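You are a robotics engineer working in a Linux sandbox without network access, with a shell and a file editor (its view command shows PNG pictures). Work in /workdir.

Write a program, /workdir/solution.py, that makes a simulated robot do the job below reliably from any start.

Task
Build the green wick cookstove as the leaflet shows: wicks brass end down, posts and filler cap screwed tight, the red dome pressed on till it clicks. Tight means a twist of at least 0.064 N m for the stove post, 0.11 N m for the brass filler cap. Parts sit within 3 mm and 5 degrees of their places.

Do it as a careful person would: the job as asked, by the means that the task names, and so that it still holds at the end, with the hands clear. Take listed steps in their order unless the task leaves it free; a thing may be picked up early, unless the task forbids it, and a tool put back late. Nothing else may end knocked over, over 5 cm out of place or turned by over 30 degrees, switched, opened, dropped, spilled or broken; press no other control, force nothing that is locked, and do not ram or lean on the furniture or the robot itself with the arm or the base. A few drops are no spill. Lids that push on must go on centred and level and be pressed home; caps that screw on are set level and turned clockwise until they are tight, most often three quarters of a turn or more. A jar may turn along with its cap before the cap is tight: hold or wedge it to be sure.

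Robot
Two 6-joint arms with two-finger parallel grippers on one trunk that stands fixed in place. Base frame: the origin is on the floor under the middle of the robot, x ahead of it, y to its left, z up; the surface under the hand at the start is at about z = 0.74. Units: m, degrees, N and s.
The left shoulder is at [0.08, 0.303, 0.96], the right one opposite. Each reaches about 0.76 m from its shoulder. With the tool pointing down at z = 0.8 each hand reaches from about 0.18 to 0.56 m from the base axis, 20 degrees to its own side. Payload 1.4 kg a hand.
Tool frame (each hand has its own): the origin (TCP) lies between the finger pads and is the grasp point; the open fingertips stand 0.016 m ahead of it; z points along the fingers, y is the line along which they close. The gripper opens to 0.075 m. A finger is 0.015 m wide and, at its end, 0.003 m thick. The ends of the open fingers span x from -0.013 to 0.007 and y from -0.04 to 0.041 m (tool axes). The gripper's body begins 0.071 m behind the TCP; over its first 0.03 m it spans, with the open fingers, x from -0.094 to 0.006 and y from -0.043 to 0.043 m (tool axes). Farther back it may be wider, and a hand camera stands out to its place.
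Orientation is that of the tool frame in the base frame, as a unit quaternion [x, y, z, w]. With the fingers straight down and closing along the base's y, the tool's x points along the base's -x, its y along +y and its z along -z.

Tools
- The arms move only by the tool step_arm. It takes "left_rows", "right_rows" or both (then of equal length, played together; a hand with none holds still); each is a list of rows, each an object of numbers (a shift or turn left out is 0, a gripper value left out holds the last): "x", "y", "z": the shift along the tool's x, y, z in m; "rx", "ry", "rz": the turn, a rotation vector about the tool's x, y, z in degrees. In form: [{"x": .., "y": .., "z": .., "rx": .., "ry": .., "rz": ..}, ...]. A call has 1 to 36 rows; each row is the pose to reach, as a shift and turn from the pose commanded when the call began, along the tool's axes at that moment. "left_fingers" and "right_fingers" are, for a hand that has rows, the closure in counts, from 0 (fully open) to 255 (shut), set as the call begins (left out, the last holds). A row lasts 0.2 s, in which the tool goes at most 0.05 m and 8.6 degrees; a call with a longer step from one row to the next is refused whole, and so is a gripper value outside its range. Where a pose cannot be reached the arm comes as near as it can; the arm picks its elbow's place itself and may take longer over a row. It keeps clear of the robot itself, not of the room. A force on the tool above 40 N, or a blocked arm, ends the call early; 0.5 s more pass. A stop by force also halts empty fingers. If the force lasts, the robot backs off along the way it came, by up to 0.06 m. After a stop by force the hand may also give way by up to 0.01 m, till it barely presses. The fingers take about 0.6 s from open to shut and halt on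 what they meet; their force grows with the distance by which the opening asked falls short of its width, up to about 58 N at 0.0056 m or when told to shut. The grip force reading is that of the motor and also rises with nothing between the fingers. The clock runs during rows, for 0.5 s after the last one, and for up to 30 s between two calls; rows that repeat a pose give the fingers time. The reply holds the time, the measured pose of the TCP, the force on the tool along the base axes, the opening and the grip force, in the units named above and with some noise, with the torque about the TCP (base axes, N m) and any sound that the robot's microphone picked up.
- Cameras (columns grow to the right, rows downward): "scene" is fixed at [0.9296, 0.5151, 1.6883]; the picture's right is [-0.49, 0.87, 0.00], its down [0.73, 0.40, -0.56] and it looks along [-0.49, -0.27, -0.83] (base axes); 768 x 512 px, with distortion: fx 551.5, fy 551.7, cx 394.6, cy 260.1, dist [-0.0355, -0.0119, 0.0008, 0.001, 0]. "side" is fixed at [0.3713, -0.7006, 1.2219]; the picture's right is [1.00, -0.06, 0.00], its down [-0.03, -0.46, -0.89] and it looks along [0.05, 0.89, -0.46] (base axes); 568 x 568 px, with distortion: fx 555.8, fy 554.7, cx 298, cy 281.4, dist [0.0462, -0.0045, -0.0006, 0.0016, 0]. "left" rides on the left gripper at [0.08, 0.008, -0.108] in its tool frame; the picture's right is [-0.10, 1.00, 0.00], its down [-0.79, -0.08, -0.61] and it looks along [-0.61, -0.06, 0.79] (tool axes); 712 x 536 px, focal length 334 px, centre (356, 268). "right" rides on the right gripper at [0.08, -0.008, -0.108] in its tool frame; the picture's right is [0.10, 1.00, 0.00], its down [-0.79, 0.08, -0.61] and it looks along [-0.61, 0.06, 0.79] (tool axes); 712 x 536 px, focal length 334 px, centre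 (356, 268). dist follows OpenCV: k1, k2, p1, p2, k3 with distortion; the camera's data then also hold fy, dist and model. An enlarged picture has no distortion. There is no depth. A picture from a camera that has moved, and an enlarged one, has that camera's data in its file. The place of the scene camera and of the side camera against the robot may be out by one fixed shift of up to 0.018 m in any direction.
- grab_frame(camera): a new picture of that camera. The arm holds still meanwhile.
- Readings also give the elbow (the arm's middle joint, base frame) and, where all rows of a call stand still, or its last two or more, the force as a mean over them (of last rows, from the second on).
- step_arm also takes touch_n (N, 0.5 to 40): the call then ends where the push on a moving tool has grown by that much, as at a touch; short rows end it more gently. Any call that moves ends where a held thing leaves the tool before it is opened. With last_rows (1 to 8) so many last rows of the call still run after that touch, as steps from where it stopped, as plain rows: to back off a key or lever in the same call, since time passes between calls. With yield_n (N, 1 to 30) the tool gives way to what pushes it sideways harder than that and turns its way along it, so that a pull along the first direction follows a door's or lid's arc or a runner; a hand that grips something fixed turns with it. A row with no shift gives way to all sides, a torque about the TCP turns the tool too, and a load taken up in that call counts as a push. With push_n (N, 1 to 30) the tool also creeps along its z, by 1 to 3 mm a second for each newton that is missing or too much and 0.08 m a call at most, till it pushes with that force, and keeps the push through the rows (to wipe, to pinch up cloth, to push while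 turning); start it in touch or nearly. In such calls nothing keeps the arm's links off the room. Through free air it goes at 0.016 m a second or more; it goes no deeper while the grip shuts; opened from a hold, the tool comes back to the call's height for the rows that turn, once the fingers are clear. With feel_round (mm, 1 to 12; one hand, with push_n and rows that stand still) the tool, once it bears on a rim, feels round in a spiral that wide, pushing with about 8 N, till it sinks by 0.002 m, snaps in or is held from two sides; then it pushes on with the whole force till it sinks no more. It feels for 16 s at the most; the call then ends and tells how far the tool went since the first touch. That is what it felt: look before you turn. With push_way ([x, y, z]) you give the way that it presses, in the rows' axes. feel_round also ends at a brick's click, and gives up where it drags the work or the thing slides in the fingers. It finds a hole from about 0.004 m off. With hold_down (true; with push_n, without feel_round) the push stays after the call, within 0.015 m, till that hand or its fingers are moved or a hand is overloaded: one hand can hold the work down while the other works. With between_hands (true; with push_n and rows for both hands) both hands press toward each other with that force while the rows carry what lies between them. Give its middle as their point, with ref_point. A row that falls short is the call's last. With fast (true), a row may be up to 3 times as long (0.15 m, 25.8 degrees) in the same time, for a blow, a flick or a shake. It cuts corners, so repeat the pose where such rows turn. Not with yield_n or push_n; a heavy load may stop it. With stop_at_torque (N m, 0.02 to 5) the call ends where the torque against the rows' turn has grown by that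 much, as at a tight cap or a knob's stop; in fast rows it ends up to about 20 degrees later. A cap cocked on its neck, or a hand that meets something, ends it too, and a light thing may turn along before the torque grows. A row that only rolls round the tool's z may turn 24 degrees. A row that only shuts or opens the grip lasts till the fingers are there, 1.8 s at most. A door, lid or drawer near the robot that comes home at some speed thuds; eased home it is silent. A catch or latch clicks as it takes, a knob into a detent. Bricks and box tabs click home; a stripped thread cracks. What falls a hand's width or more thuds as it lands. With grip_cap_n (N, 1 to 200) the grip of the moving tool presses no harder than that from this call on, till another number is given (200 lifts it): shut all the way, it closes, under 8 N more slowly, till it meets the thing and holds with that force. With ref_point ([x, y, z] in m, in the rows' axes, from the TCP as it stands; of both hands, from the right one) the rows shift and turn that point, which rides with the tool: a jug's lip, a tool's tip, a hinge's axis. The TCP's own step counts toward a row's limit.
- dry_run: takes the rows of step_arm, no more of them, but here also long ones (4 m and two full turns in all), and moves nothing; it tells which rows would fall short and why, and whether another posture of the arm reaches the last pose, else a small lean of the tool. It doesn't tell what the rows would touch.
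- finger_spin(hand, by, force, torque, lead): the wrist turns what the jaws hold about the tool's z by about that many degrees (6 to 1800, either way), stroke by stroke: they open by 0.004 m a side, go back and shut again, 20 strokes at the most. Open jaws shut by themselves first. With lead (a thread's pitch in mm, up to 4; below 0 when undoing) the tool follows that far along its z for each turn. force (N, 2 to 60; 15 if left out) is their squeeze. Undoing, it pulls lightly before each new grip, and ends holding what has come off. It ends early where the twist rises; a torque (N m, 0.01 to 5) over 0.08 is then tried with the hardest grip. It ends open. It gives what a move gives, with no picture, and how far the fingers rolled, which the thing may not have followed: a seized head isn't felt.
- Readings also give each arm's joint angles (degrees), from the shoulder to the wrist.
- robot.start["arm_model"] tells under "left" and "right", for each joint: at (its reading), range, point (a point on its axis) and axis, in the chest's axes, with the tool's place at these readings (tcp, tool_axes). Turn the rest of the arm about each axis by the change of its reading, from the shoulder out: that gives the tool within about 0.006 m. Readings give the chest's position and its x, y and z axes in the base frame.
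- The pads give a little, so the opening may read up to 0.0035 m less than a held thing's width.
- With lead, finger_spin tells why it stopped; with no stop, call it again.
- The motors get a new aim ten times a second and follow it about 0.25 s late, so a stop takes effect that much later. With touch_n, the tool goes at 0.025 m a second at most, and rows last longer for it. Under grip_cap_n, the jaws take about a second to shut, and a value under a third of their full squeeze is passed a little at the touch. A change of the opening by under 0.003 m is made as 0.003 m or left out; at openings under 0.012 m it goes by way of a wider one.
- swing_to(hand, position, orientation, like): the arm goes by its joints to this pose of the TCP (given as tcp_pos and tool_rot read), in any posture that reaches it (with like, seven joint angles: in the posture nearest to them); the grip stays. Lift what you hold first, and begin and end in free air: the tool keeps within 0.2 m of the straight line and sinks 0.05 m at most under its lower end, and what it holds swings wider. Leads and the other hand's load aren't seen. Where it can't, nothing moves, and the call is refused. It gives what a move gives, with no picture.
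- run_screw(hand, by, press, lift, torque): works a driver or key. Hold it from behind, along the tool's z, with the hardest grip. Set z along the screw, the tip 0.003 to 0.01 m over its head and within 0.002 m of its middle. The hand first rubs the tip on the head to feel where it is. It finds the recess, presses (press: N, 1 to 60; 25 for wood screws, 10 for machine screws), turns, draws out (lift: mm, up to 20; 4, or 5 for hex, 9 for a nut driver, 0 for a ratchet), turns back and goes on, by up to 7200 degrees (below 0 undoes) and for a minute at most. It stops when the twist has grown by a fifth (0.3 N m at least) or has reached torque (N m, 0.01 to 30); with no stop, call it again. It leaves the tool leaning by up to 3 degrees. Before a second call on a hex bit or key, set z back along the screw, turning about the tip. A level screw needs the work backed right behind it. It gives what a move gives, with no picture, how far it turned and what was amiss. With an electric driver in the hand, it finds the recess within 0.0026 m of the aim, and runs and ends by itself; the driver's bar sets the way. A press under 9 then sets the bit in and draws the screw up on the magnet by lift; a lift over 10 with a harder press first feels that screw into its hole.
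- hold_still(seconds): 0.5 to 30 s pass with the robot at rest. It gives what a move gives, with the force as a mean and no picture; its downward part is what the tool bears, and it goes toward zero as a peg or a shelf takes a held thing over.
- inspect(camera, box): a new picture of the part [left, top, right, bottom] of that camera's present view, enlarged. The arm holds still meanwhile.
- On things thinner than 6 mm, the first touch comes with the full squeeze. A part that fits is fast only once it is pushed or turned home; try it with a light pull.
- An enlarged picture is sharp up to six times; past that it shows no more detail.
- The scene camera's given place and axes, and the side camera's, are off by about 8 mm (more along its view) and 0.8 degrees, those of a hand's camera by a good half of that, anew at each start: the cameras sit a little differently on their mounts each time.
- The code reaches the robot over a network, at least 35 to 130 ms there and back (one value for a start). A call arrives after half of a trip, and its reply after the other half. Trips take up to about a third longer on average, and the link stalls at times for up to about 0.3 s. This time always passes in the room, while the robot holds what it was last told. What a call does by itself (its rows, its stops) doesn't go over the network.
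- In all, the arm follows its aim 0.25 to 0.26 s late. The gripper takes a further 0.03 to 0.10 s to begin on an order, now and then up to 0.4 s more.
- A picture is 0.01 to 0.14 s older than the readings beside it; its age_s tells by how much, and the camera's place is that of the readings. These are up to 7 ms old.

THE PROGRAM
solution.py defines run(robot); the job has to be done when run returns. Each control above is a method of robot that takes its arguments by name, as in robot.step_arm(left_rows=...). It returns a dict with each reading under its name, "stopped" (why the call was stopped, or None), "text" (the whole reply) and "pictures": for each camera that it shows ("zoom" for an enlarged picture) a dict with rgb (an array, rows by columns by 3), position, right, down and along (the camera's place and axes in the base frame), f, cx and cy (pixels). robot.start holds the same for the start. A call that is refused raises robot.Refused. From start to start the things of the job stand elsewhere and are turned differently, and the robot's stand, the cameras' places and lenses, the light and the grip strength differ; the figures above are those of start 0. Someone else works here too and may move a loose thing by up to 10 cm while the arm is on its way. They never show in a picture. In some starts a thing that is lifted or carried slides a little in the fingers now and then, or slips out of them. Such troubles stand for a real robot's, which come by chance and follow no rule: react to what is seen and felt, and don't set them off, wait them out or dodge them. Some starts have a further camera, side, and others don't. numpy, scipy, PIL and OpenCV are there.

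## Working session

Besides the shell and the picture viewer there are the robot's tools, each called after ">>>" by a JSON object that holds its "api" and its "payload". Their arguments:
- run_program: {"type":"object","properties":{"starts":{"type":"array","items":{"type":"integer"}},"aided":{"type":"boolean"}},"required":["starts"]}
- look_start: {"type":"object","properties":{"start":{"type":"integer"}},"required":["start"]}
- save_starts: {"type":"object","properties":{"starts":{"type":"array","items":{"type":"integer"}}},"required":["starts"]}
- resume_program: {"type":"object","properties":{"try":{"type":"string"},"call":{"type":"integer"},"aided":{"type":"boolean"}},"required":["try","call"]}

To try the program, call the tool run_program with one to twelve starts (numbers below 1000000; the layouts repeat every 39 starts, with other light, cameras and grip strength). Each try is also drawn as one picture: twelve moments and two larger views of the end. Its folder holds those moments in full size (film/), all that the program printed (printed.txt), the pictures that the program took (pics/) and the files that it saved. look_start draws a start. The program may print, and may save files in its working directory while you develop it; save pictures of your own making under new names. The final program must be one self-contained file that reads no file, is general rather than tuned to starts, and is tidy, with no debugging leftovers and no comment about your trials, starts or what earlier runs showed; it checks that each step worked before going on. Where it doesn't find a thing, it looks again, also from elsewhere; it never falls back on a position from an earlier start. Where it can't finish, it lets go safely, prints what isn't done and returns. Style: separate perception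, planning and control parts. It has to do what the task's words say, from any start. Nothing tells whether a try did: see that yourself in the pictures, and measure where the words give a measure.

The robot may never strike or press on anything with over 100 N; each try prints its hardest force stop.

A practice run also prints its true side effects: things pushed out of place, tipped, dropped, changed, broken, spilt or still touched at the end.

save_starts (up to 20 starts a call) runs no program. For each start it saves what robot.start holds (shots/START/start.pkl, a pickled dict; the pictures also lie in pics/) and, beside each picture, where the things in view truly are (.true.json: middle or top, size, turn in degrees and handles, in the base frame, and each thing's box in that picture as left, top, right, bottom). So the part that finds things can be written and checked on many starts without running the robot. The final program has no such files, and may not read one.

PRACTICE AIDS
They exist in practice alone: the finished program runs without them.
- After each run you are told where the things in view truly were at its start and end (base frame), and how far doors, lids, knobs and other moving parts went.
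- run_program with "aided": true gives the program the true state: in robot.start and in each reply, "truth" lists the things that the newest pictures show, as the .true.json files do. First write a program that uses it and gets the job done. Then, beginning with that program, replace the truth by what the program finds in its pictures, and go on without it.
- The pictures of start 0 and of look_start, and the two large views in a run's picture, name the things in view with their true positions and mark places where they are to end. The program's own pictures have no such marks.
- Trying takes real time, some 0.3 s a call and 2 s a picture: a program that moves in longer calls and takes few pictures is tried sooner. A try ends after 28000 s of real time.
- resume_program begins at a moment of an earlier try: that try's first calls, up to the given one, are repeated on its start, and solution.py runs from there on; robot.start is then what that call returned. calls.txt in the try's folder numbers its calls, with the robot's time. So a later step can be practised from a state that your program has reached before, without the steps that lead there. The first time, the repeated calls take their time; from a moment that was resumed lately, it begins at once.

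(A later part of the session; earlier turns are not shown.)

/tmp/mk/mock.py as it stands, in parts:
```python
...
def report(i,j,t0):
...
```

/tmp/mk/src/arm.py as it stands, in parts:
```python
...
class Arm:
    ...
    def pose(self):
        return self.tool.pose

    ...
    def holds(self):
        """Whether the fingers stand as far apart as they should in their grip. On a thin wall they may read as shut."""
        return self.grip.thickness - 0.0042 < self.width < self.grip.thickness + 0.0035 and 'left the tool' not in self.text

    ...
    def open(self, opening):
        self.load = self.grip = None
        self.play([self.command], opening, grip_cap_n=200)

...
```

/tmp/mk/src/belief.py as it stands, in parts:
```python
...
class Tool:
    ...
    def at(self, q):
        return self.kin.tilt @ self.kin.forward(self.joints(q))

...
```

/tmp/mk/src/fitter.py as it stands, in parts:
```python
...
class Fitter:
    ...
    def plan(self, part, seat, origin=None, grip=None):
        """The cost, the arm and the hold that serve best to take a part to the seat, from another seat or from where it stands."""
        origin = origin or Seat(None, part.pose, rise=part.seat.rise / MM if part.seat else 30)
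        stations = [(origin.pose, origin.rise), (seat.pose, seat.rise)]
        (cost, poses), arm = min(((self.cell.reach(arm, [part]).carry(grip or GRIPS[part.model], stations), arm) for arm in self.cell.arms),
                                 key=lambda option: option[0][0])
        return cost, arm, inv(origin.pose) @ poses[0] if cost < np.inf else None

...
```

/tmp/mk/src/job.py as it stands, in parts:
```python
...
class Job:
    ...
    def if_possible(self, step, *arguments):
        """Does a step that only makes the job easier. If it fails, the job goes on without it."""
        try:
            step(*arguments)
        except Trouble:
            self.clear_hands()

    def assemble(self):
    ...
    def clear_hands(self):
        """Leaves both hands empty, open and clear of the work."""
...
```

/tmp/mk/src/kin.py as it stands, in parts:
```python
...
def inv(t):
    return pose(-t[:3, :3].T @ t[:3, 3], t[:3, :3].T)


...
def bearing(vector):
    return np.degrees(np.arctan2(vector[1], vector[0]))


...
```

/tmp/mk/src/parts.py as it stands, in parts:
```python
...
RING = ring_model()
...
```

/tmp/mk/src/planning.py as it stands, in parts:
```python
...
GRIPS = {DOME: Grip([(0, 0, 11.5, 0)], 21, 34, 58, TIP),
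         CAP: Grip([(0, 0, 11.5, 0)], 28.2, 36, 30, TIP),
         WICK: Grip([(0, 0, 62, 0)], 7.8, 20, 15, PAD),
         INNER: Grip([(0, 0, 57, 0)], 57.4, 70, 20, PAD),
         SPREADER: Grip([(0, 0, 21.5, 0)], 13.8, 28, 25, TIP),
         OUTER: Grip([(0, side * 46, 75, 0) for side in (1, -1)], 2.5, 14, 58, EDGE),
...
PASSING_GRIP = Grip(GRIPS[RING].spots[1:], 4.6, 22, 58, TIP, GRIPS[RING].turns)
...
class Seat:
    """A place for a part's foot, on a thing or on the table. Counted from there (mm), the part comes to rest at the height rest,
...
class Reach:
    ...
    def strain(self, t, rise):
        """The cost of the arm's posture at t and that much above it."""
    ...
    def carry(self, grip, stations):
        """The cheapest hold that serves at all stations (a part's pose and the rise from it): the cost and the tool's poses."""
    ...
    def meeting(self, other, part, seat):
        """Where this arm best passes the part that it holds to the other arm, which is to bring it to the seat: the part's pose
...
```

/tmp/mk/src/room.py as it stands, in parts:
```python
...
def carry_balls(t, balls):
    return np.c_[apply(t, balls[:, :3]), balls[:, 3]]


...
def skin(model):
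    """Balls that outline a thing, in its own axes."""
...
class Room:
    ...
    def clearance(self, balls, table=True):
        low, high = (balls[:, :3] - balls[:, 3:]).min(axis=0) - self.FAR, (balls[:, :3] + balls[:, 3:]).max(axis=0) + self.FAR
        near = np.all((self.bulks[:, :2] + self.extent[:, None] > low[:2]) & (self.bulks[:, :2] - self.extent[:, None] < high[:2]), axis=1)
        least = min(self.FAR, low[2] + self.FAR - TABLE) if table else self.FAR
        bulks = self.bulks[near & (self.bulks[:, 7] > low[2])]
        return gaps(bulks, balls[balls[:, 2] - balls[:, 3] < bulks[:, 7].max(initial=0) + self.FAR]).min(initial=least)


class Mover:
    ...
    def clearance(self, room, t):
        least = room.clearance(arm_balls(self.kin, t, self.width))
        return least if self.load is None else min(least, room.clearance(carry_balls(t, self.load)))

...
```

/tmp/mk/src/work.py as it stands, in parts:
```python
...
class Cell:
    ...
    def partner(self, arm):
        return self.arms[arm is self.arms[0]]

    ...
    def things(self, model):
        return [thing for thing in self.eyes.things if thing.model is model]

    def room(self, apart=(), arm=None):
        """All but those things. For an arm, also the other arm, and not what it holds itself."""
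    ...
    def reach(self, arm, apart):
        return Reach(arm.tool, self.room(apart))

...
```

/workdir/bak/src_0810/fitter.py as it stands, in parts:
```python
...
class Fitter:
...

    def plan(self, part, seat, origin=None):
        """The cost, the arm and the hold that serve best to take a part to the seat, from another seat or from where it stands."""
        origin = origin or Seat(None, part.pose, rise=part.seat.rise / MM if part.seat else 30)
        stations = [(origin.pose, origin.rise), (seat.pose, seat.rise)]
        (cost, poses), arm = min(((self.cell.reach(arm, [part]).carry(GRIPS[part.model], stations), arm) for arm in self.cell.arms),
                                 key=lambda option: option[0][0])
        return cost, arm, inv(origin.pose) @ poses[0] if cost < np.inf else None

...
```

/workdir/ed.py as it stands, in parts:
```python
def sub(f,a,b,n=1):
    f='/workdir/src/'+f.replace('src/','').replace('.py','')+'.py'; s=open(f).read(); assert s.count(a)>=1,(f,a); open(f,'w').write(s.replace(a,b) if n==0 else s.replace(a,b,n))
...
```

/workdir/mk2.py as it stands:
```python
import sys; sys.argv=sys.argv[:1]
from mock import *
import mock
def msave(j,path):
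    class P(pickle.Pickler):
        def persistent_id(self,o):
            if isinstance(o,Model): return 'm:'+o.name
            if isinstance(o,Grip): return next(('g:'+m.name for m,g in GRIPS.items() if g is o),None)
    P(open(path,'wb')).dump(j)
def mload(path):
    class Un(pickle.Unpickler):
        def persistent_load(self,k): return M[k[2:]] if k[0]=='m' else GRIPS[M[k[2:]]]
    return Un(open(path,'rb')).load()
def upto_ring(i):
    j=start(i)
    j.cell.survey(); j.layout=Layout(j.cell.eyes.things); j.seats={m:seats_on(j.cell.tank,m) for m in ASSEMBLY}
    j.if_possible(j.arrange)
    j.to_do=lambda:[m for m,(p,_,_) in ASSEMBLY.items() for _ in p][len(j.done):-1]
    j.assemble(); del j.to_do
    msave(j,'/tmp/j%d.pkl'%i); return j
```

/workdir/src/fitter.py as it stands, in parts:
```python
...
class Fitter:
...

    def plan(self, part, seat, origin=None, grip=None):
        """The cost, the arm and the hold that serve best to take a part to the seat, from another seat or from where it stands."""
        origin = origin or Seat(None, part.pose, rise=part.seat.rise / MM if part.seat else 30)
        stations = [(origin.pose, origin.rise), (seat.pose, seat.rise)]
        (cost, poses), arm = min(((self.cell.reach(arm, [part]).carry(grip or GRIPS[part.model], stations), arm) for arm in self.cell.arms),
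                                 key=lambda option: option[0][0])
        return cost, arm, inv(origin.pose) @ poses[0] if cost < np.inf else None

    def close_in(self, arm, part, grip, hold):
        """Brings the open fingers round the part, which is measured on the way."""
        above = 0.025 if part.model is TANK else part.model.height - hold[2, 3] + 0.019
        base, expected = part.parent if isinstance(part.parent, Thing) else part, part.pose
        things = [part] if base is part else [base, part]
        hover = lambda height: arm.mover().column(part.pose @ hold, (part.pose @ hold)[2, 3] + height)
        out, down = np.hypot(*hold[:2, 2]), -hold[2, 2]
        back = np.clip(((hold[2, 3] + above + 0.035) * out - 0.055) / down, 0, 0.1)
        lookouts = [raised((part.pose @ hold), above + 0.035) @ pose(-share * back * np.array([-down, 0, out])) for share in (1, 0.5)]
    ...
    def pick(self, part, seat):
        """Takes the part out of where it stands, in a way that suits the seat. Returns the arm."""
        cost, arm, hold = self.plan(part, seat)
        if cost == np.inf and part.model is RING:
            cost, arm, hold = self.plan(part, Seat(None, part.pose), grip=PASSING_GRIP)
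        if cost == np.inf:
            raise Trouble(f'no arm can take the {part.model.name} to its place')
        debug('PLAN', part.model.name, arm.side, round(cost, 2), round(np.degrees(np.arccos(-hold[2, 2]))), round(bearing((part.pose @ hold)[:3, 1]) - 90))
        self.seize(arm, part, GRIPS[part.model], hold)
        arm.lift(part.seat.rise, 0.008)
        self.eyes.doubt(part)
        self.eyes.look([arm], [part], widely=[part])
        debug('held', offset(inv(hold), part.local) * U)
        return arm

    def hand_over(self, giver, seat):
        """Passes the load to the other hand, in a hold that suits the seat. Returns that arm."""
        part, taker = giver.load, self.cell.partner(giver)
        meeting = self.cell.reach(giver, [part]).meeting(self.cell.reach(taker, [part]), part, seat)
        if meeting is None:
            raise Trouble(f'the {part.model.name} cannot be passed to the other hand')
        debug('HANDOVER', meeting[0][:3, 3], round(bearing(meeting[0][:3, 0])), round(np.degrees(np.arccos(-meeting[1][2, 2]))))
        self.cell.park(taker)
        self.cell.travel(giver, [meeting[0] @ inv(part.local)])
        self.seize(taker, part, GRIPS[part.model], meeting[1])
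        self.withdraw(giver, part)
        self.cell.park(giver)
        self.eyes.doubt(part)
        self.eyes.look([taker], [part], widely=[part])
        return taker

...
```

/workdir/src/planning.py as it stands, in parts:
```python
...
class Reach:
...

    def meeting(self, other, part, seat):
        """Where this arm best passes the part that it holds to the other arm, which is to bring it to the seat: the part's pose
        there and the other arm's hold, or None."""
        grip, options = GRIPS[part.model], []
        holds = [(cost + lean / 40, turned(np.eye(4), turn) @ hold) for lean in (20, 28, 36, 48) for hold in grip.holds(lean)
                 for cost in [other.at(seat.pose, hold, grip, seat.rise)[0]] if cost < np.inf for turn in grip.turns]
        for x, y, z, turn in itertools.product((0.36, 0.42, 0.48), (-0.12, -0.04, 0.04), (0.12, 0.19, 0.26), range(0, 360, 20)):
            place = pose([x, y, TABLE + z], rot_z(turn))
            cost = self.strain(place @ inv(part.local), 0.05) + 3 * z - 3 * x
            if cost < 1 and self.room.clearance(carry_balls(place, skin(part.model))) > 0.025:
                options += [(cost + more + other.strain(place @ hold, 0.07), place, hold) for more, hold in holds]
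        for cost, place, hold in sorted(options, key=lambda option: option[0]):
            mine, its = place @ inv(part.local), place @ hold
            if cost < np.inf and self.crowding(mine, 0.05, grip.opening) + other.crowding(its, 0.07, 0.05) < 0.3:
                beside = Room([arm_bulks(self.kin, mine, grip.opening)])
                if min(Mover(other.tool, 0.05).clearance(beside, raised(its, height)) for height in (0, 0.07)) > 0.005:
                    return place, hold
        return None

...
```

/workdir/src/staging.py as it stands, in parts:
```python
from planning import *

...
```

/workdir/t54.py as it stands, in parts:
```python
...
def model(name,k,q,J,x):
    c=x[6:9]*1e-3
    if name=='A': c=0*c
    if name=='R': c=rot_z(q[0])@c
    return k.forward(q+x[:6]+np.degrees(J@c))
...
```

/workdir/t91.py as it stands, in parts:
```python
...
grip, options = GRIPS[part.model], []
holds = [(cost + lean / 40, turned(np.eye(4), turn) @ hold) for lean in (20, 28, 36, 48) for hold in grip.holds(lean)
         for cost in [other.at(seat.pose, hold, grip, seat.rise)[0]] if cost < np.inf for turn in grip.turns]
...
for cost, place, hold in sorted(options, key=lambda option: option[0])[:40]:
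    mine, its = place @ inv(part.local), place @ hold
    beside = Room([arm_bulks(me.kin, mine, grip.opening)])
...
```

```bash
cd /workdir && cat ed.py && cat > /tmp/e1.py <<'E'
from ed import *
sub('planning','''    def meeting(self, other, part, seat):
        """Where this arm best passes the part that it holds to the other arm, which is to bring it to the seat: the part's pose
        there and the other arm's hold, or None."""
        grip, options = GRIPS[part.model], []''','''    def meeting(self, other, model, held, seat):
        """Where this arm best passes a part, on which it has that hold, to the other arm, which is to bring it to the seat:
        the part's pose there and the other arm's hold, or None."""
        grip, options = GRIPS[model], []''')
sub('planning','''            cost = self.strain(place @ inv(part.local), 0.05) + 3 * z - 3 * x
            if cost < 1 and self.room.clearance(carry_balls(place, skin(part.model))) > 0.025:''','''            cost = self.strain(place @ held, 0.05) + 3 * z - 3 * x
            if cost < 1 and self.room.clearance(carry_balls(place, skin(model))) > 0.025:''')
sub('planning','mine, its = place @ inv(part.local), place @ hold','mine, its = place @ held, place @ hold')
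sub('planning','for lean in (20, 28, 36, 48) for hold in grip.holds(lean)','for lean in (20, 28, 36, 46, 56) for hold in grip.holds(lean)')
sub('fitter','.meeting(self.cell.reach(taker, [part]), part, seat)','.meeting(self.cell.reach(taker, [part]), part.model, inv(part.local), seat)')
E
python /tmp/e1.py; cat > t92.py <<'E'
from mk2 import *
for n in (70,109):
    j=mload("/tmp/j%d.pkl"%n); mock.VERB=True
    j.if_possible(j.tow_ring)
    ring=j.cell.things(RING)[0]; seat=j.seats[RING][0]; f=j.fitter; c=j.cell
    j.if_possible(j.fetch,ring,seat)
    print([ (o.model.name,o.pose[:2,3]) for o in c.eyes.things if o.parent is None])
    me,other=[c.reach(a,[ring]) for a in c.arms[::-1]]
    for lean in range(20,60,4):
        for hold in PASSING_GRIP.holds(lean):
            cost,t=me.at(ring.pose,hold,PASSING_GRIP,.03); t0=time.time()
            m=me.meeting(other,RING,hold,seat)
            print(lean,round(cost,2),None if m is None else (m[0][:3,3],round(bearing(m[0][:3,0])),round(np.degrees(np.arccos(-m[1][2,2])))),round(time.time()-t0,1))
E
OMP_NUM_THREADS=1 python t92.py
```

```text
def sub(f,a,b,n=1):
    f='/workdir/src/'+f.replace('src/','').replace('.py','')+'.py'; s=open(f).read(); assert s.count(a)>=1,(f,a); open(f,'w').write(s.replace(a,b) if n==0 else s.replace(a,b,n))
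def swap(f,start,end,new):
    """replaces from the line starting with `start` up to (not including) the one starting with `end`"""
    f='/workdir/src/'+f.replace('src/','').replace('.py','')+'.py'; s=open(f).read(); i=s.index(start); j=len(s) if end is None else s.index(end,i+len(start)); open(f,'w').write(s[:i]+new+s[j:])
TOW pot ring right [81. 47.] 27 [(array([ 0.675, -0.122]), 126), (array([ 0.67 , -0.187]), 180)]
TOWED [0. 0. 0. 0. 0. 0.] [ 0.67  -0.187] 180
[('tank', array([0.524, 0.159])), ('pot ring', array([ 0.67 , -0.187])), ('wick block', array([0.521, 0.387])), ('post block', array([ 0.506, -0.185]))]
20 inf None 2.6
24 0.42 None 2.8
28 0.35 (array([ 0.36, -0.12,  0.86]), -160, 56) 1.0
32 0.35 (array([ 0.36, -0.12,  0.86]), -160, 56) 1.0
36 0.37 (array([ 0.36, -0.12,  0.86]), -160, 56) 1.0
40 0.39 (array([ 0.36, -0.04,  0.86]), -160, 46) 0.7
44 0.6 (array([ 0.36, -0.04,  0.86]), -160, 46) 0.7
48 0.81 (array([ 0.36, -0.04,  0.86]), -160, 36) 0.5
52 0.76 (array([ 0.42, -0.04,  0.86]), -160, 36) 0.4
56 inf (array([ 0.42, -0.04,  0.86]), -160, 36) 0.4
TOW pot ring right [81. 47.] 27 [(array([ 0.675, -0.122]), 126), (array([ 0.67 , -0.187]), 180)]
TOWED [0. 0. 0. 0. 0. 0.] [ 0.67  -0.187] 180
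[('tank', array([0.524, 0.159])), ('pot ring', array([ 0.67 , -0.187])), ('wick block', array([0.521, 0.387])), ('post block', array([ 0.506, -0.185]))]
20 inf None 2.3
24 0.42 None 2.4
28 0.35 (array([ 0.36, -0.12,  0.86]), -160, 56) 0.9
32 0.35 (array([ 0.36, -0.12,  0.86]), -160, 56) 0.9
36 0.37 (array([ 0.36, -0.12,  0.86]), -160, 56) 0.9
40 0.39 (array([ 0.36, -0.04,  0.86]), -160, 46) 0.6
44 0.6 (array([ 0.36, -0.04,  0.86]), -160, 46) 0.6
48 0.81 (array([ 0.36, -0.04,  0.86]), -160, 36) 0.4
52 0.76 (array([ 0.42, -0.04,  0.86]), -160, 36) 0.4
56 inf (array([ 0.42, -0.04,  0.86]), -160, 36) 0.4
```

```bash
cd /workdir && cat > /tmp/e1.py <<'E'
from ed import *
sub('fitter','def plan(self, part, seat, origin=None, grip=None):','def plan(self, part, seat, origin=None):')
sub('fitter','carry(grip or GRIPS[part.model], stations)','carry(GRIPS[part.model], stations)')
sub('fitter','''    def close_in(self''','''    def plan_pass(self, part, seat):
        """The cost, the arm and the hold that serve to take a part up and pass it to the other arm, which reaches the seat."""
        for lean, arm in itertools.product((44, 36, 52, 60, 28), self.cell.arms):
            mine, its = self.cell.reach(arm, [part]), self.cell.reach(self.cell.partner(arm), [part])
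            hold = PASSING_GRIP.holds(lean)[0]
            cost, t = mine.at(part.pose, hold, PASSING_GRIP, 0.03)
            if cost < np.inf and mine.meeting(its, part.model, hold, seat):
                return cost, arm, inv(part.pose) @ t
        return np.inf, None, None

    def close_in(self''')
sub('fitter','cost, arm, hold = self.plan(part, Seat(None, part.pose), grip=PASSING_GRIP)','cost, arm, hold = self.plan_pass(part, seat)')
E
python /tmp/e1.py; cat > t92.py <<'E'
from mk2 import *
for n in (70,109):
    j=mload("/tmp/j%d.pkl"%n); mock.VERB=True; t0=time.time()
    j.assemble(); j.clear_hands(); report(n,j,t0)
E
OMP_NUM_THREADS=1 python t92.py
```

```text
TOW pot ring right [81. 47.] 27 [(array([ 0.675, -0.122]), 126), (array([ 0.67 , -0.187]), 180)]
TOWED [0. 0. 0. 0. 0. 0.] [ 0.67  -0.187] 180
PLAN pot ring right 0.6 44 30
HANDOVER [ 0.36 -0.04  0.86] -160 46
70 (31) done 18 tank 524 159 -1 in 87 tow p27 HANDOVER stage  lean riR44 twist  calls 877 pics 292 1232s cpu 4
TOW pot ring right [81. 47.] 27 [(array([ 0.675, -0.122]), 126), (array([ 0.67 , -0.187]), 180)]
TOWED [0. 0. 0. 0. 0. 0.] [ 0.67  -0.187] 180
PLAN pot ring right 0.6 44 30
HANDOVER [ 0.36 -0.04  0.86] -160 46
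109 (31) done 18 tank 524 159 -1 in 87 tow p27p27 HANDOVER stage  lean riR44/R44 twist  calls 879 pics 291 1245s cpu 4
```

```bash
cd /workdir && awk -F'[][ ]' '$2>=195 && $2<=250' runs/036*65*/dev.txt | cut -c1-170
```

```text
[195 75 500] obs tank L f334 0.00/nan n0 [0. 0. 0. 0. 0. 0.]
[195 75 500] obs tank R f460 0.77/0.77 n270 [-0.92  0.41  1.22 -0.    0.12 -0.38]
[195 75 500] obs tank fix f1451 0.78/0.79 n377 [-0.99 -0.31 -0.08  0.14  0.01  0.08]
[195 75 500] obs tank fix f2358 0.74/0.75 n454 [ 0.42  0.09 -0.58 -0.05  0.05 -0.14]
[195 77 502] obs post own f334 0.90/nan n59 [ 0.04 -0.44 -0.52 -0.3   0.08 -0.  ]
[195 77 502] obs post R f460 0.93/0.96 n62 [ 2.18 -0.23  0.04 -0.1  -0.74  0.02]
[195 77 502] obs post fix f1451 0.82/0.34 n54 [-0.43  1.21 -0.48  0.05 -0.17 -0.06]
[195 77 502] obs post fix f2358 0.86/0.99 n67 [-1.36 -0.24 -0.71 -0.13  0.43  0.03]
[196 77 508] drop 23.9 miss [-1.25  0.05 32.78  0.15 -0.07] F [ 0.6 -1.  -0.7] w12.8  
[197 77 510] drop 9.1 miss [-1.35  0.06 23.87  0.22 -0.1 ] F [ 1.2 -0.7 -0.5] w12.8  
[198 77 511] drop 5.2 miss [ 0.4   0.18 18.41 -0.06  0.04] F [ 1.  -0.2  1. ] w12.8  
[202 78 517] obs tank L f494 0.00/nan n0 [0. 0. 0. 0. 0. 0.]
[202 78 517] obs tank R f750 0.64/0.67 n165 [ 0.28 -0.08  0.17  0.05 -0.04 -0.01]
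[202 78 517] obs tank fix f2660 0.71/0.72 n318 [-0.57  0.03  0.46  0.05  0.05  0.02]
[202 78 517] obs tank fix f3528 0.65/0.67 n304 [-0.82 -0.5   0.29 -0.07 -0.08 -0.01]
[202 78 517] obs post own f494 0.93/nan n46 [ 0.09 -0.96 -0.22 -0.35 -0.16  0.  ]
[202 78 517] obs post R f750 0.87/0.98 n86 [-0.51  1.07 -0.85  0.47  0.17 -0.03]
[202 78 517] obs post fix f2660 0.82/0.81 n97 [-0.47  1.28  0.79  0.34  0.24 -0.02]
[202 78 517] obs post fix f3528 0.88/0.88 n101 [ 0.11 -0.33  0.31 -0.2   0.2  -0.02]
[203 78 520] drop 2.4 miss [-1.46 -0.26 14.78  0.21 -0.02] F [ 2.4 -1.3 -0.9] w12.8  
[204 78 521] drop 2.4 miss [-0.35 -0.4  14.61  0.12  0.02] F [ 0.7 -0.5  0.6] w12.8  
[205 78 522] drop 2.4 miss [-0.4  -0.39 11.42  0.2  -0.02] F [ 1.6 -1.3  0. ] w12.8  
[206 78 524] drop 2.4 miss [-0.09  0.07  8.59  0.1   0.03] F [ 2.  -1.2 -1. ] w12.8  
[207 78 526] drop 7.0 miss [-0.46  0.5   2.93  0.18 -0.  ] F [ 0.5 -1.4  3.1] w12.8  
[208 78 528] drop 1.5 miss [-0.33  0.13  2.47  0.09  0.04] F [-3.3  1.1 -0.1] w12.8  
[209 78 530] drop 1.5 miss [-0.17  0.14  2.17  0.12  0.11] F [-1.3  0.5  2.8] w12.8  
[210 78 532] drop 1.5 miss [ 0.35 -1.14  1.95 -0.53  0.16] F [ 0.6 -0.9  7.4] w12.8  
[214 79 538] obs tank L f334 0.00/nan n0 [0. 0. 0. 0. 0. 0.]
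[214 79 538] obs tank R f559 0.75/0.76 n318 [-0.26  0.05 -0.05 -0.03  0.04  0.07]
[214 79 538] obs tank fix f1692 0.76/0.78 n411 [-0.27 -0.12  0.43  0.07 -0.02 -0.02]
[214 79 538] obs tank fix f2800 0.71/0.72 n514 [ 0.04 -0.02 -0.04 -0.03  0.01  0.07]
[214 79 538] obs post own f334 0.96/nan n15 [ 0.4  -1.01 -0.1  -0.42 -0.32  0.  ]
[214 79 538] obs post R f559 0.87/nan n55 [ 0.81  1.69 -0.38  0.63  0.02  0.03]
[214 79 538] obs post fix f1692 0.83/0.84 n59 [-1.11  0.37  0.44  0.5   0.44 -0.03]
[214 79 538] obs post fix f2800 0.89/0.84 n72 [-3.12 -1.75  3.58 -0.3   0.31 -0.18]
[214 79 538] on thread? miss [-0.72  0.38  5.46  0.11 -0.17] F [ 0.6 -0.9  7.4] w12.8  
[214 79 538] HOP post 1.0
[215 79 542] drop 0.0 miss [ 1.82  0.37  5.96 -0.36 -0.23] F [-0.2 -0.9  5.8] w12.8  
[217 79 547] drop 0.0 miss [ 1.19  0.89  9.81  0.01 -0.42] F [ 2.2 -0.4 -1.2] w12.8  
[223 80 560] obs tank L f334 0.00/nan n0 [0. 0. 0. 0. 0. 0.]
[223 80 560] obs tank R f477 0.76/0.77 n277 [-0.13 -0.14 -0.13 -0.03  0.01  0.12]
[223 80 560] obs tank fix f1488 0.76/0.77 n387 [ 0.21  0.17  0.35  0.11 -0.06 -0.21]
[223 80 560] obs tank fix f2422 0.73/0.74 n457 [-0.04  0.   -0.22 -0.05  0.03  0.03]
[223 81 561] obs post own f334 0.87/nan n53 [-1.82 -2.13 -0.06 -0.91  0.76  0.  ]
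[223 81 561] obs post R f477 0.86/0.96 n65 [ 0.69  2.97 -3.47  0.69 -0.23 -0.03]
[223 81 561] obs post fix f1488 0.79/0.62 n56 [ 0.57  1.19  1.12 -0.17 -0.47 -0.04]
[223 81 561] obs post fix f2422 0.85/0.98 n70 [ 0.54  0.65  0.02  0.28 -0.12  0.18]
[224 82 565] drop 11.5 miss [-1.9   0.37 33.77  0.51 -0.01] F [ 0.8 -0.5 -0.3] w12.8  
[225 82 566] drop 10.1 miss [ 0.13  0.94 21.36  0.12 -0.25] F [ 1.6 -1.  -0.3] w12.8  
[226 82 567] drop 2.7 miss [-1.17  0.07 17.08  0.33 -0.  ] F [ 1.2 -0.7 -0.1] w12.8  
[230 82 573] obs tank L f491 0.00/nan n0 [0. 0. 0. 0. 0. 0.]
[230 82 573] obs tank R f752 0.64/0.66 n169 [ 0.13 -0.24  0.32  0.04 -0.01  0.  ]
[230 82 573] obs tank fix f2676 0.71/0.73 n312 [-0.53  0.08  0.45  0.05  0.01 -0.08]
[230 82 573] obs tank fix f3528 0.65/0.67 n304 [-0.96 -0.61  0.37 -0.08 -0.06 -0.11]
[230 83 573] obs post own f491 0.88/nan n43 [ 0.1  -1.44 -0.04 -0.45 -0.18 -0.  ]
[230 83 573] obs post R f752 0.85/0.98 n84 [-0.47  1.38 -0.52  0.48  0.25 -0.01]
[230 83 573] obs post fix f2676 0.81/0.94 n97 [-0.06  1.01  0.43  0.49  0.15  0.02]
[230 83 573] obs post fix f3528 0.88/0.88 n100 [-0.24 -0.5   0.21 -0.26  0.2  -0.08]
[231 83 576] drop 2.4 miss [-1.52 -0.4  14.79  0.27  0.1 ] F [ 1.7 -0.4 -1. ] w12.8  
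[232 83 577] drop 2.4 miss [-0.29  0.57 13.25  0.1  -0.  ] F [-1.6  1.  -1.5] w12.8  
[233 83 578] drop 2.4 miss [ 0.61 -0.99 13.29 -0.09  0.08] F [1.6 1.  0.1] w12.8  
[234 83 579] drop 0.5 miss [ 0.34 -0.81 12.98  0.    0.04] F [-0.2 -0.3 -0.2] w12.8  
[235 83 580] drop 2.4 miss [-0.03  0.26  9.13  0.09  0.03] F [ 0.4 -0.5  0.2] w12.8  
[236 83 582] drop 7.5 miss [ 0.04 -0.68  2.59 -0.14  0.1 ] F [-1.6  1.   2.8] w12.8  
[240 83 588] obs tank L f334 0.00/nan n0 [0. 0. 0. 0. 0. 0.]
[240 83 588] obs tank R f557 0.74/0.75 n316 [-0.13  0.03 -0.06 -0.01  0.03  0.14]
[240 84 588] obs tank fix f1692 0.76/0.78 n411 [-0.12  0.01  0.2   0.07 -0.04 -0.12]
[240 84 588] obs tank fix f2800 0.72/0.72 n514 [ 0.09  0.06 -0.07 -0.04  0.   -0.03]
[240 84 588] obs post own f334 0.91/nan n16 [ 0.42 -1.35 -0.01 -0.52 -0.37  0.  ]
[240 84 588] obs post R f557 0.86/0.62 n56 [ 0.24  0.83 -0.29  0.3   0.2   0.02]
[240 84 588] obs post fix f1692 0.83/0.85 n59 [-0.85  1.12  0.31  0.67  0.35 -0.03]
[240 84 588] obs post fix f2800 0.88/0.77 n72 [-2.84 -1.54  3.21 -0.29  0.4  -0.13]
[240 84 588] on thread? miss [-0.7   0.01  4.81  0.12  0.06] F [-1.6  1.   2.8] w12.8  
[247 85 601] obs tank L f904 0.00/nan n0 [0. 0. 0. 0. 0. 0.]
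[247 85 601] obs tank R f811 0.62/0.64 n167 [-0.05  0.3   0.41  0.05  0.02 -0.  ]
[247 85 601] obs tank fix f2858 0.71/0.71 n289 [ 0.11 -0.25  0.35  0.08  0.   -0.09]
[247 85 601] obs tank fix f3765 0.65/0.67 n284 [-1.97 -1.77  0.43 -0.13 -0.05 -0.11]
[247 85 601] obs post L f904 0.68/0.60 n152 [-0.37  3.74  1.46  1.18 -0.05 -0.02]
[247 85 601] obs post R f811 0.79/0.58 n144 [ 0.88 -0.41 -0.96 -0.11  0.74  0.08]
[247 85 601] obs post fix f2858 0.77/0.68 n166 [-0.8   0.16 -0.41 -0.03 -0.45 -0.05]
[247 85 601] obs post fix f3765 0.77/0.62 n171 [ 0.35  0.46 -0.98  1.08 -2.26 -0.05]
[247 85 601] SEATED post True [0.6  2.43 0.07]
[247 85 601] truth [('green stove tank', [0.458, 0.081, 0.792], -96.0, 0), ('stove post', [0.412, -0.071, 0.826], -109.0, 0), ('stove post', [0.397, -0.114, 0.826], -109.
[247 86 602] PLAN post left 0.69 28 -39
[250 87 612] obs post block L f760 0.87/0.86 n208 [-1.62  0.54 -0.35 -0.01  0.12 -0.06]
[250 87 612] obs post L f760 0.85/0.64 n126 [-0.59  0.75 -0.82  0.55 -0.04 -0.03]
```

```bash
cd /workdir && cat show.py | head -50; ls runs/036*65*/pics | sed -n 1,400p | grep -n "21[1-4]"
```

```text
# show.py RUN n1 n2 ... : draws the fits of the pictures of the looks that ended at these calls
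from dv import *
from parts import *
import parts
M={m.name:m for m in vars(parts).values() if isinstance(m,Model)}
run=sys.argv[1]; log=pickle.load(open(run+'/log.pkl','rb')); files={}
for f in glob.glob(run+'/pics/*.json'):
    d=json.load(open(f)); files[(tuple(d['position']),tuple(d['along']),d['f'],d['cx'],d['age_s'])]=f.replace('.json','.png')
O=[]; last={}
for n,k,r,p in log:
    if p:
        d=list(p.values())[0]; last[k['camera']]=(d,files.get((tuple(d['position']),tuple(d['along']),d['f'],d['cx'],d['age_s'])))
    if n=='note' and k=='observe': O.append(dict(r,file=min(last.values(),key=lambda x:np.linalg.norm(x[0]['position']-r['camera'][:3,3]))[1]))
ims=[]
for n in sys.argv[2:]:
    A=[o for o in O if o['n']==int(n)]
    for f in sorted({o['file'] for o in A}):
        L=[o for o in A if o['file']==f]; p=Picture(loadpic(f))
        ims.append(draw(p,[visible_edges(p,M[o['name']].solids,o['fit'],[(M[u['name']].solids,u['fit']) for u in L if u is not o],gap=5) for o in L],1))
        print(n,f,[(o['name'],round(float(o['score']),2)) for o in L])
w=min(2,len(ims)); ims+=[0*ims[0]]*(-len(ims)%w)
Image.fromarray(np.vstack([np.hstack(ims[i:i+w]) for i in range(0,len(ims),w)])).save('v/m.png')
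```

```bash
cd /workdir && python show.py runs/036*65* 214 2>&1 | tail; cat src/vision.py | sed -n 60,195p
```

```text
214 runs/036_start65/pics/241_zoom.png [('tank', 0.76), ('post', 0.83)]
214 runs/036_start65/pics/242_zoom.png [('tank', 0.71), ('post', 0.89)]
Traceback (most recent call last):
  File "/workdir/show.py", line 22, in <module>
    Image.fromarray(np.vstack([np.hstack(ims[i:i+w]) for i in range(0,len(ims),w)])).save('v/m.png')
                               ~~~~~~~~~^^^^^^^^^^^^
ValueError: all the input array dimensions except for the concatenation axis must match exactly, but along dimension 0, the array at index 0 has size 512 and the array at index 1 has size 568
        return np.where(wrong_way, 4 * size / (size + 12), size) * self.inside(spots[:, 1:-1], 2)


def visible_edges(picture, solids, t, others=(), gap=6.0):
    """The edges of a thing at pose t (camera's axes) that nothing hides, in the camera's axes."""
    eye = inv(t)[:3, 3]
    edges = Edges.join(e for s in solids for e in s.edges(eye, gap * np.linalg.norm(eye) / picture.f)).moved(t)
    edges = edges[(edges.point[:, 2] > 0.02) & picture.inside(picture.pixels(edges.point))]
    return edges[~hidden_by([(solids, t)] + list(others), np.zeros(3), edges.point)]


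def nudge(t, step):
    """The pose shifted and turned along its own axes."""
    return t @ pose(step[:3], rot(step[3:]))


def offset(a, b):
    """The step that nudges pose a to pose b."""
    d = inv(a) @ b
    return np.r_[d[:3, 3], rotvec(d[:3, :3])]


def spread(shift, turn):
    """Covariance of a pose from standard deviations in mm and degrees."""
    return np.diag(np.r_[np.broadcast_to(shift, 3) * MM, np.radians(np.broadcast_to(turn, 3))] ** 2)


def carry(t):
    """Matrix that turns a step of the frame t into the same step of the frame that t is given in."""
    r, (x, y, z) = t[:3, :3], t[:3, 3]
    return np.block([[r, np.array([[0, -z, y], [z, 0, -x], [-y, x, 0]]) @ r], [np.zeros((3, 3)), r]])


def edge_rates(picture, edges, normal, t):
    """How many pixels each edge point moves along its normal for each unit of a step of the pose t."""
    p = edges.point
    push = np.c_[normal, -np.sum(normal * p[:, :2], axis=1) / p[:, 2]] * (picture.f / p[:, 2:])
    return np.c_[push @ t[:3, :3], np.cross(p - t[:3, 3], push) @ t[:3, :3]]


def edge_candidates(picture, edges, reach, count=4):
    """The offsets of the strongest steps along each normal, and how much each is to be believed."""
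    c = picture.contrast(edges, reach)
    before, mid, after = c[:, :-2], c[:, 1:-1], c[:, 2:]
    peak = np.where((mid >= before) & (mid > after) & (mid > 1.5), mid, 0)
    best = np.argsort(-peak, axis=1)[:, :count]
    place = np.arange(-reach, reach + 1) + 0.5 * (before - after) / np.minimum(before - 2 * mid + after, -1e-6)
    strength = np.take_along_axis(peak, best, 1)
    return np.where(strength > 0, np.take_along_axis(place, best, 1), 0), strength ** 2 / (strength ** 2 + 5.0 ** 2)


class Fit:
    """A thing's pose in the camera's axes, what the picture alone tells of it, and how well the edges agree (0 to 1): all of them
    (score), and those that tell the thing's height (ends), if any show."""

    def __init__(self, t, information=np.zeros((6, 6)), pull=np.zeros(6), score=0.0, count=0, ends=np.nan):
        self.pose, self.information, self.pull, self.score, self.count, self.ends = t, information, pull, score, count, ends
        self.good = score > GOOD_FIT


def refine(picture, solids, start, covariance, others=(), blur=(4.0, 2.5, 1.5, 1.0, 0.7), prior=None):
    """Pulls a model's edges onto the picture's, trusting ever nearer edges only. The outline may show a little too wide,
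    and more so at the top than at the foot or the other way round. A black outline's width varies most."""
    t, prior = start, start if prior is None else prior
    facet = 0.15 * MM * picture.f / np.linalg.norm(start[:3, 3])
    for width in np.hypot(blur, 0.6 * facet):
        edges = visible_edges(picture, solids, t, others)
        if len(edges) < 8:
            return Fit(start)
        black = np.mean(np.all(edges.step == DARK, axis=1)) ** 2
        belief = block_diag(np.linalg.inv(covariance), (0.2 + facet / 3 + 0.8 * black) ** -2, (0.25 + 0.8 * black) ** -2)
        place, trust = edge_candidates(picture, edges, int(np.ceil(2.5 * width)) + 1)
        height = edges.point @ t[:3, 2]
        rates = np.c_[edge_rates(picture, edges, picture.normals(edges), t), np.ones(len(edges)), (height - height.mean()) / (height.std() + 0.01)]
        share = edges.weight / (0.8 * width) ** 2 * min(1.0, 120.0 / len(edges))
        step, away = np.zeros(8), np.r_[offset(prior, t), 0, 0]
        for _ in range(6):
            miss = place - (rates @ step)[:, None]
            near = trust * np.exp(-0.5 * (miss / width) ** 2)
            weight = near / (near.sum(axis=1, keepdims=True) + 0.15) * share[:, None]
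            normal = rates.T @ (rates * weight.sum(axis=1)[:, None])
            step = np.linalg.solve(normal + belief, rates.T @ np.sum(weight * place, axis=1) - belief @ away)
        t = nudge(t, step[:6])
    agreement = (trust * np.exp(-0.5 * miss ** 2 / (1.2 ** 2 + facet ** 2))).max(axis=1)
    level = edges.weight * np.abs(rates[:, 2]) * edges.point[:, 2] / picture.f
    score, ends = np.average(agreement, weights=edges.weight), np.average(agreement, weights=level) if level.sum() > 1 else np.nan
    information = normal[:6, :6] - normal[:6, 6:] @ np.linalg.solve((normal + belief)[6:, 6:], normal[6:, :6])
    return Fit(t, information, (belief @ (away + step))[:6], score, len(edges), ends)


def step_size(picture, spots, normal, step, stride, image=None):
    """How clearly (0 to 1) the picture steps across these spots."""
    inward = picture.sample(spots - stride * normal, image) - picture.sample(spots + stride * normal, image)
    grey = inward.mean(axis=-1, keepdims=True)
    size = np.sqrt(np.sum(grey ** 2 + 4 * (inward - grey) ** 2, axis=-1) / 3)
    size *= np.where(np.sum(inward * step, axis=-1) < 0, 0.2, 1.0) * picture.inside(spots)
    return size / (size + 15)


def slide(picture, edges, t, reach, keep=2):
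    """The poses, swung about the camera by up to reach pixels, at which the model's edges lie best on the picture's."""
    edges = edges[::len(edges) // 250 + 1]
    stride = max(1.5, reach / 24)
    grid = np.arange(-reach, reach + 0.1, stride)
    shifts = np.stack(np.meshgrid(grid, grid), axis=-1)
    at = picture.pixels(edges.point)
    soft = cv2.GaussianBlur(picture.smooth, (0, 0), 0.7 * stride)
    total = (step_size(picture, at + shifts[:, :, None], picture.normals(edges), edges.step, stride, soft) @ edges.weight).astype(np.float32)
    peaks = np.argwhere(total == cv2.dilate(total, np.ones((5, 5))))
    peaks = peaks[np.argsort(-total[tuple(peaks.T)])[:keep]]
    middle = at.mean(axis=0)
    return [pose(axes=rot(np.cross(unit(picture.rays(middle)), unit(picture.rays(middle + shifts[tuple(p)]))))) @ t for p in peaks]


def match(picture, solids, t, covariance, others=()):
    """The best fit of a model that is expected at pose t, give or take the covariance. Right there a fair fit is good enough."""
    edges = visible_edges(picture, solids, t, others)
    if len(edges) < 8:
        return Fit(t)
    rates = edge_rates(picture, edges, picture.normals(edges), t)
    doubt = np.percentile(np.sqrt(np.sum(rates @ covariance * rates, axis=1)), 80)
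    starts = [t] + (slide(picture, edges, t, min(3 * doubt + 3, 140)) if doubt > 1.5 else [])
    widest = np.clip(doubt / 2, 2.5, 9.0)
    blur = np.geomspace(widest, 0.7, int(np.log(widest / 0.7) / 0.42) + 1)
    surprise = lambda fit: offset(t, fit.pose) @ np.linalg.solve(covariance, offset(t, fit.pose))
    best = max((refine(picture, solids, start, 2 * covariance, others, blur, t) for start in starts), key=lambda fit: fit.score - 0.004 * surprise(fit))
    best.good |= best.score > FAIR_FIT and surprise(best) < 9
    return best


def best_turns(picture, details, t, turns, others=()):
    """The turns of a thing about its axis, best first, by how well its details lie on the picture's edges."""
    def clarity(turn):
        edges = visible_edges(picture, details, t @ pose(axes=rot_z(turn)), others, gap=3.0)
        return np.sum(edges.weight * (step_size(picture, picture.pixels(edges.point), picture.normals(edges), edges.step, 1.8) - 0.3))
    return sorted(turns, key=clarity, reverse=True)
```

```bash
cd /workdir && python - <<'E'
s=open('show.py').read()
s=s.replace("w=min(2,len(ims));","H=max(i.shape[0] for i in ims); W=max(i.shape[1] for i in ims); ims=[np.pad(i,((0,H-i.shape[0]),(0,W-i.shape[1]),(0,0))) for i in ims]\nw=min(2,len(ims));")
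open('show.py','w').write(s)
E
python show.py runs/036*65* 214
```

```text
214 runs/036_start65/pics/239_left.png [('tank', 0.0), ('post', 0.96)]
214 runs/036_start65/pics/240_zoom.png [('tank', 0.75), ('post', 0.87)]
214 runs/036_start65/pics/241_zoom.png [('tank', 0.76), ('post', 0.83)]
214 runs/036_start65/pics/242_zoom.png [('tank', 0.71), ('post', 0.89)]
```

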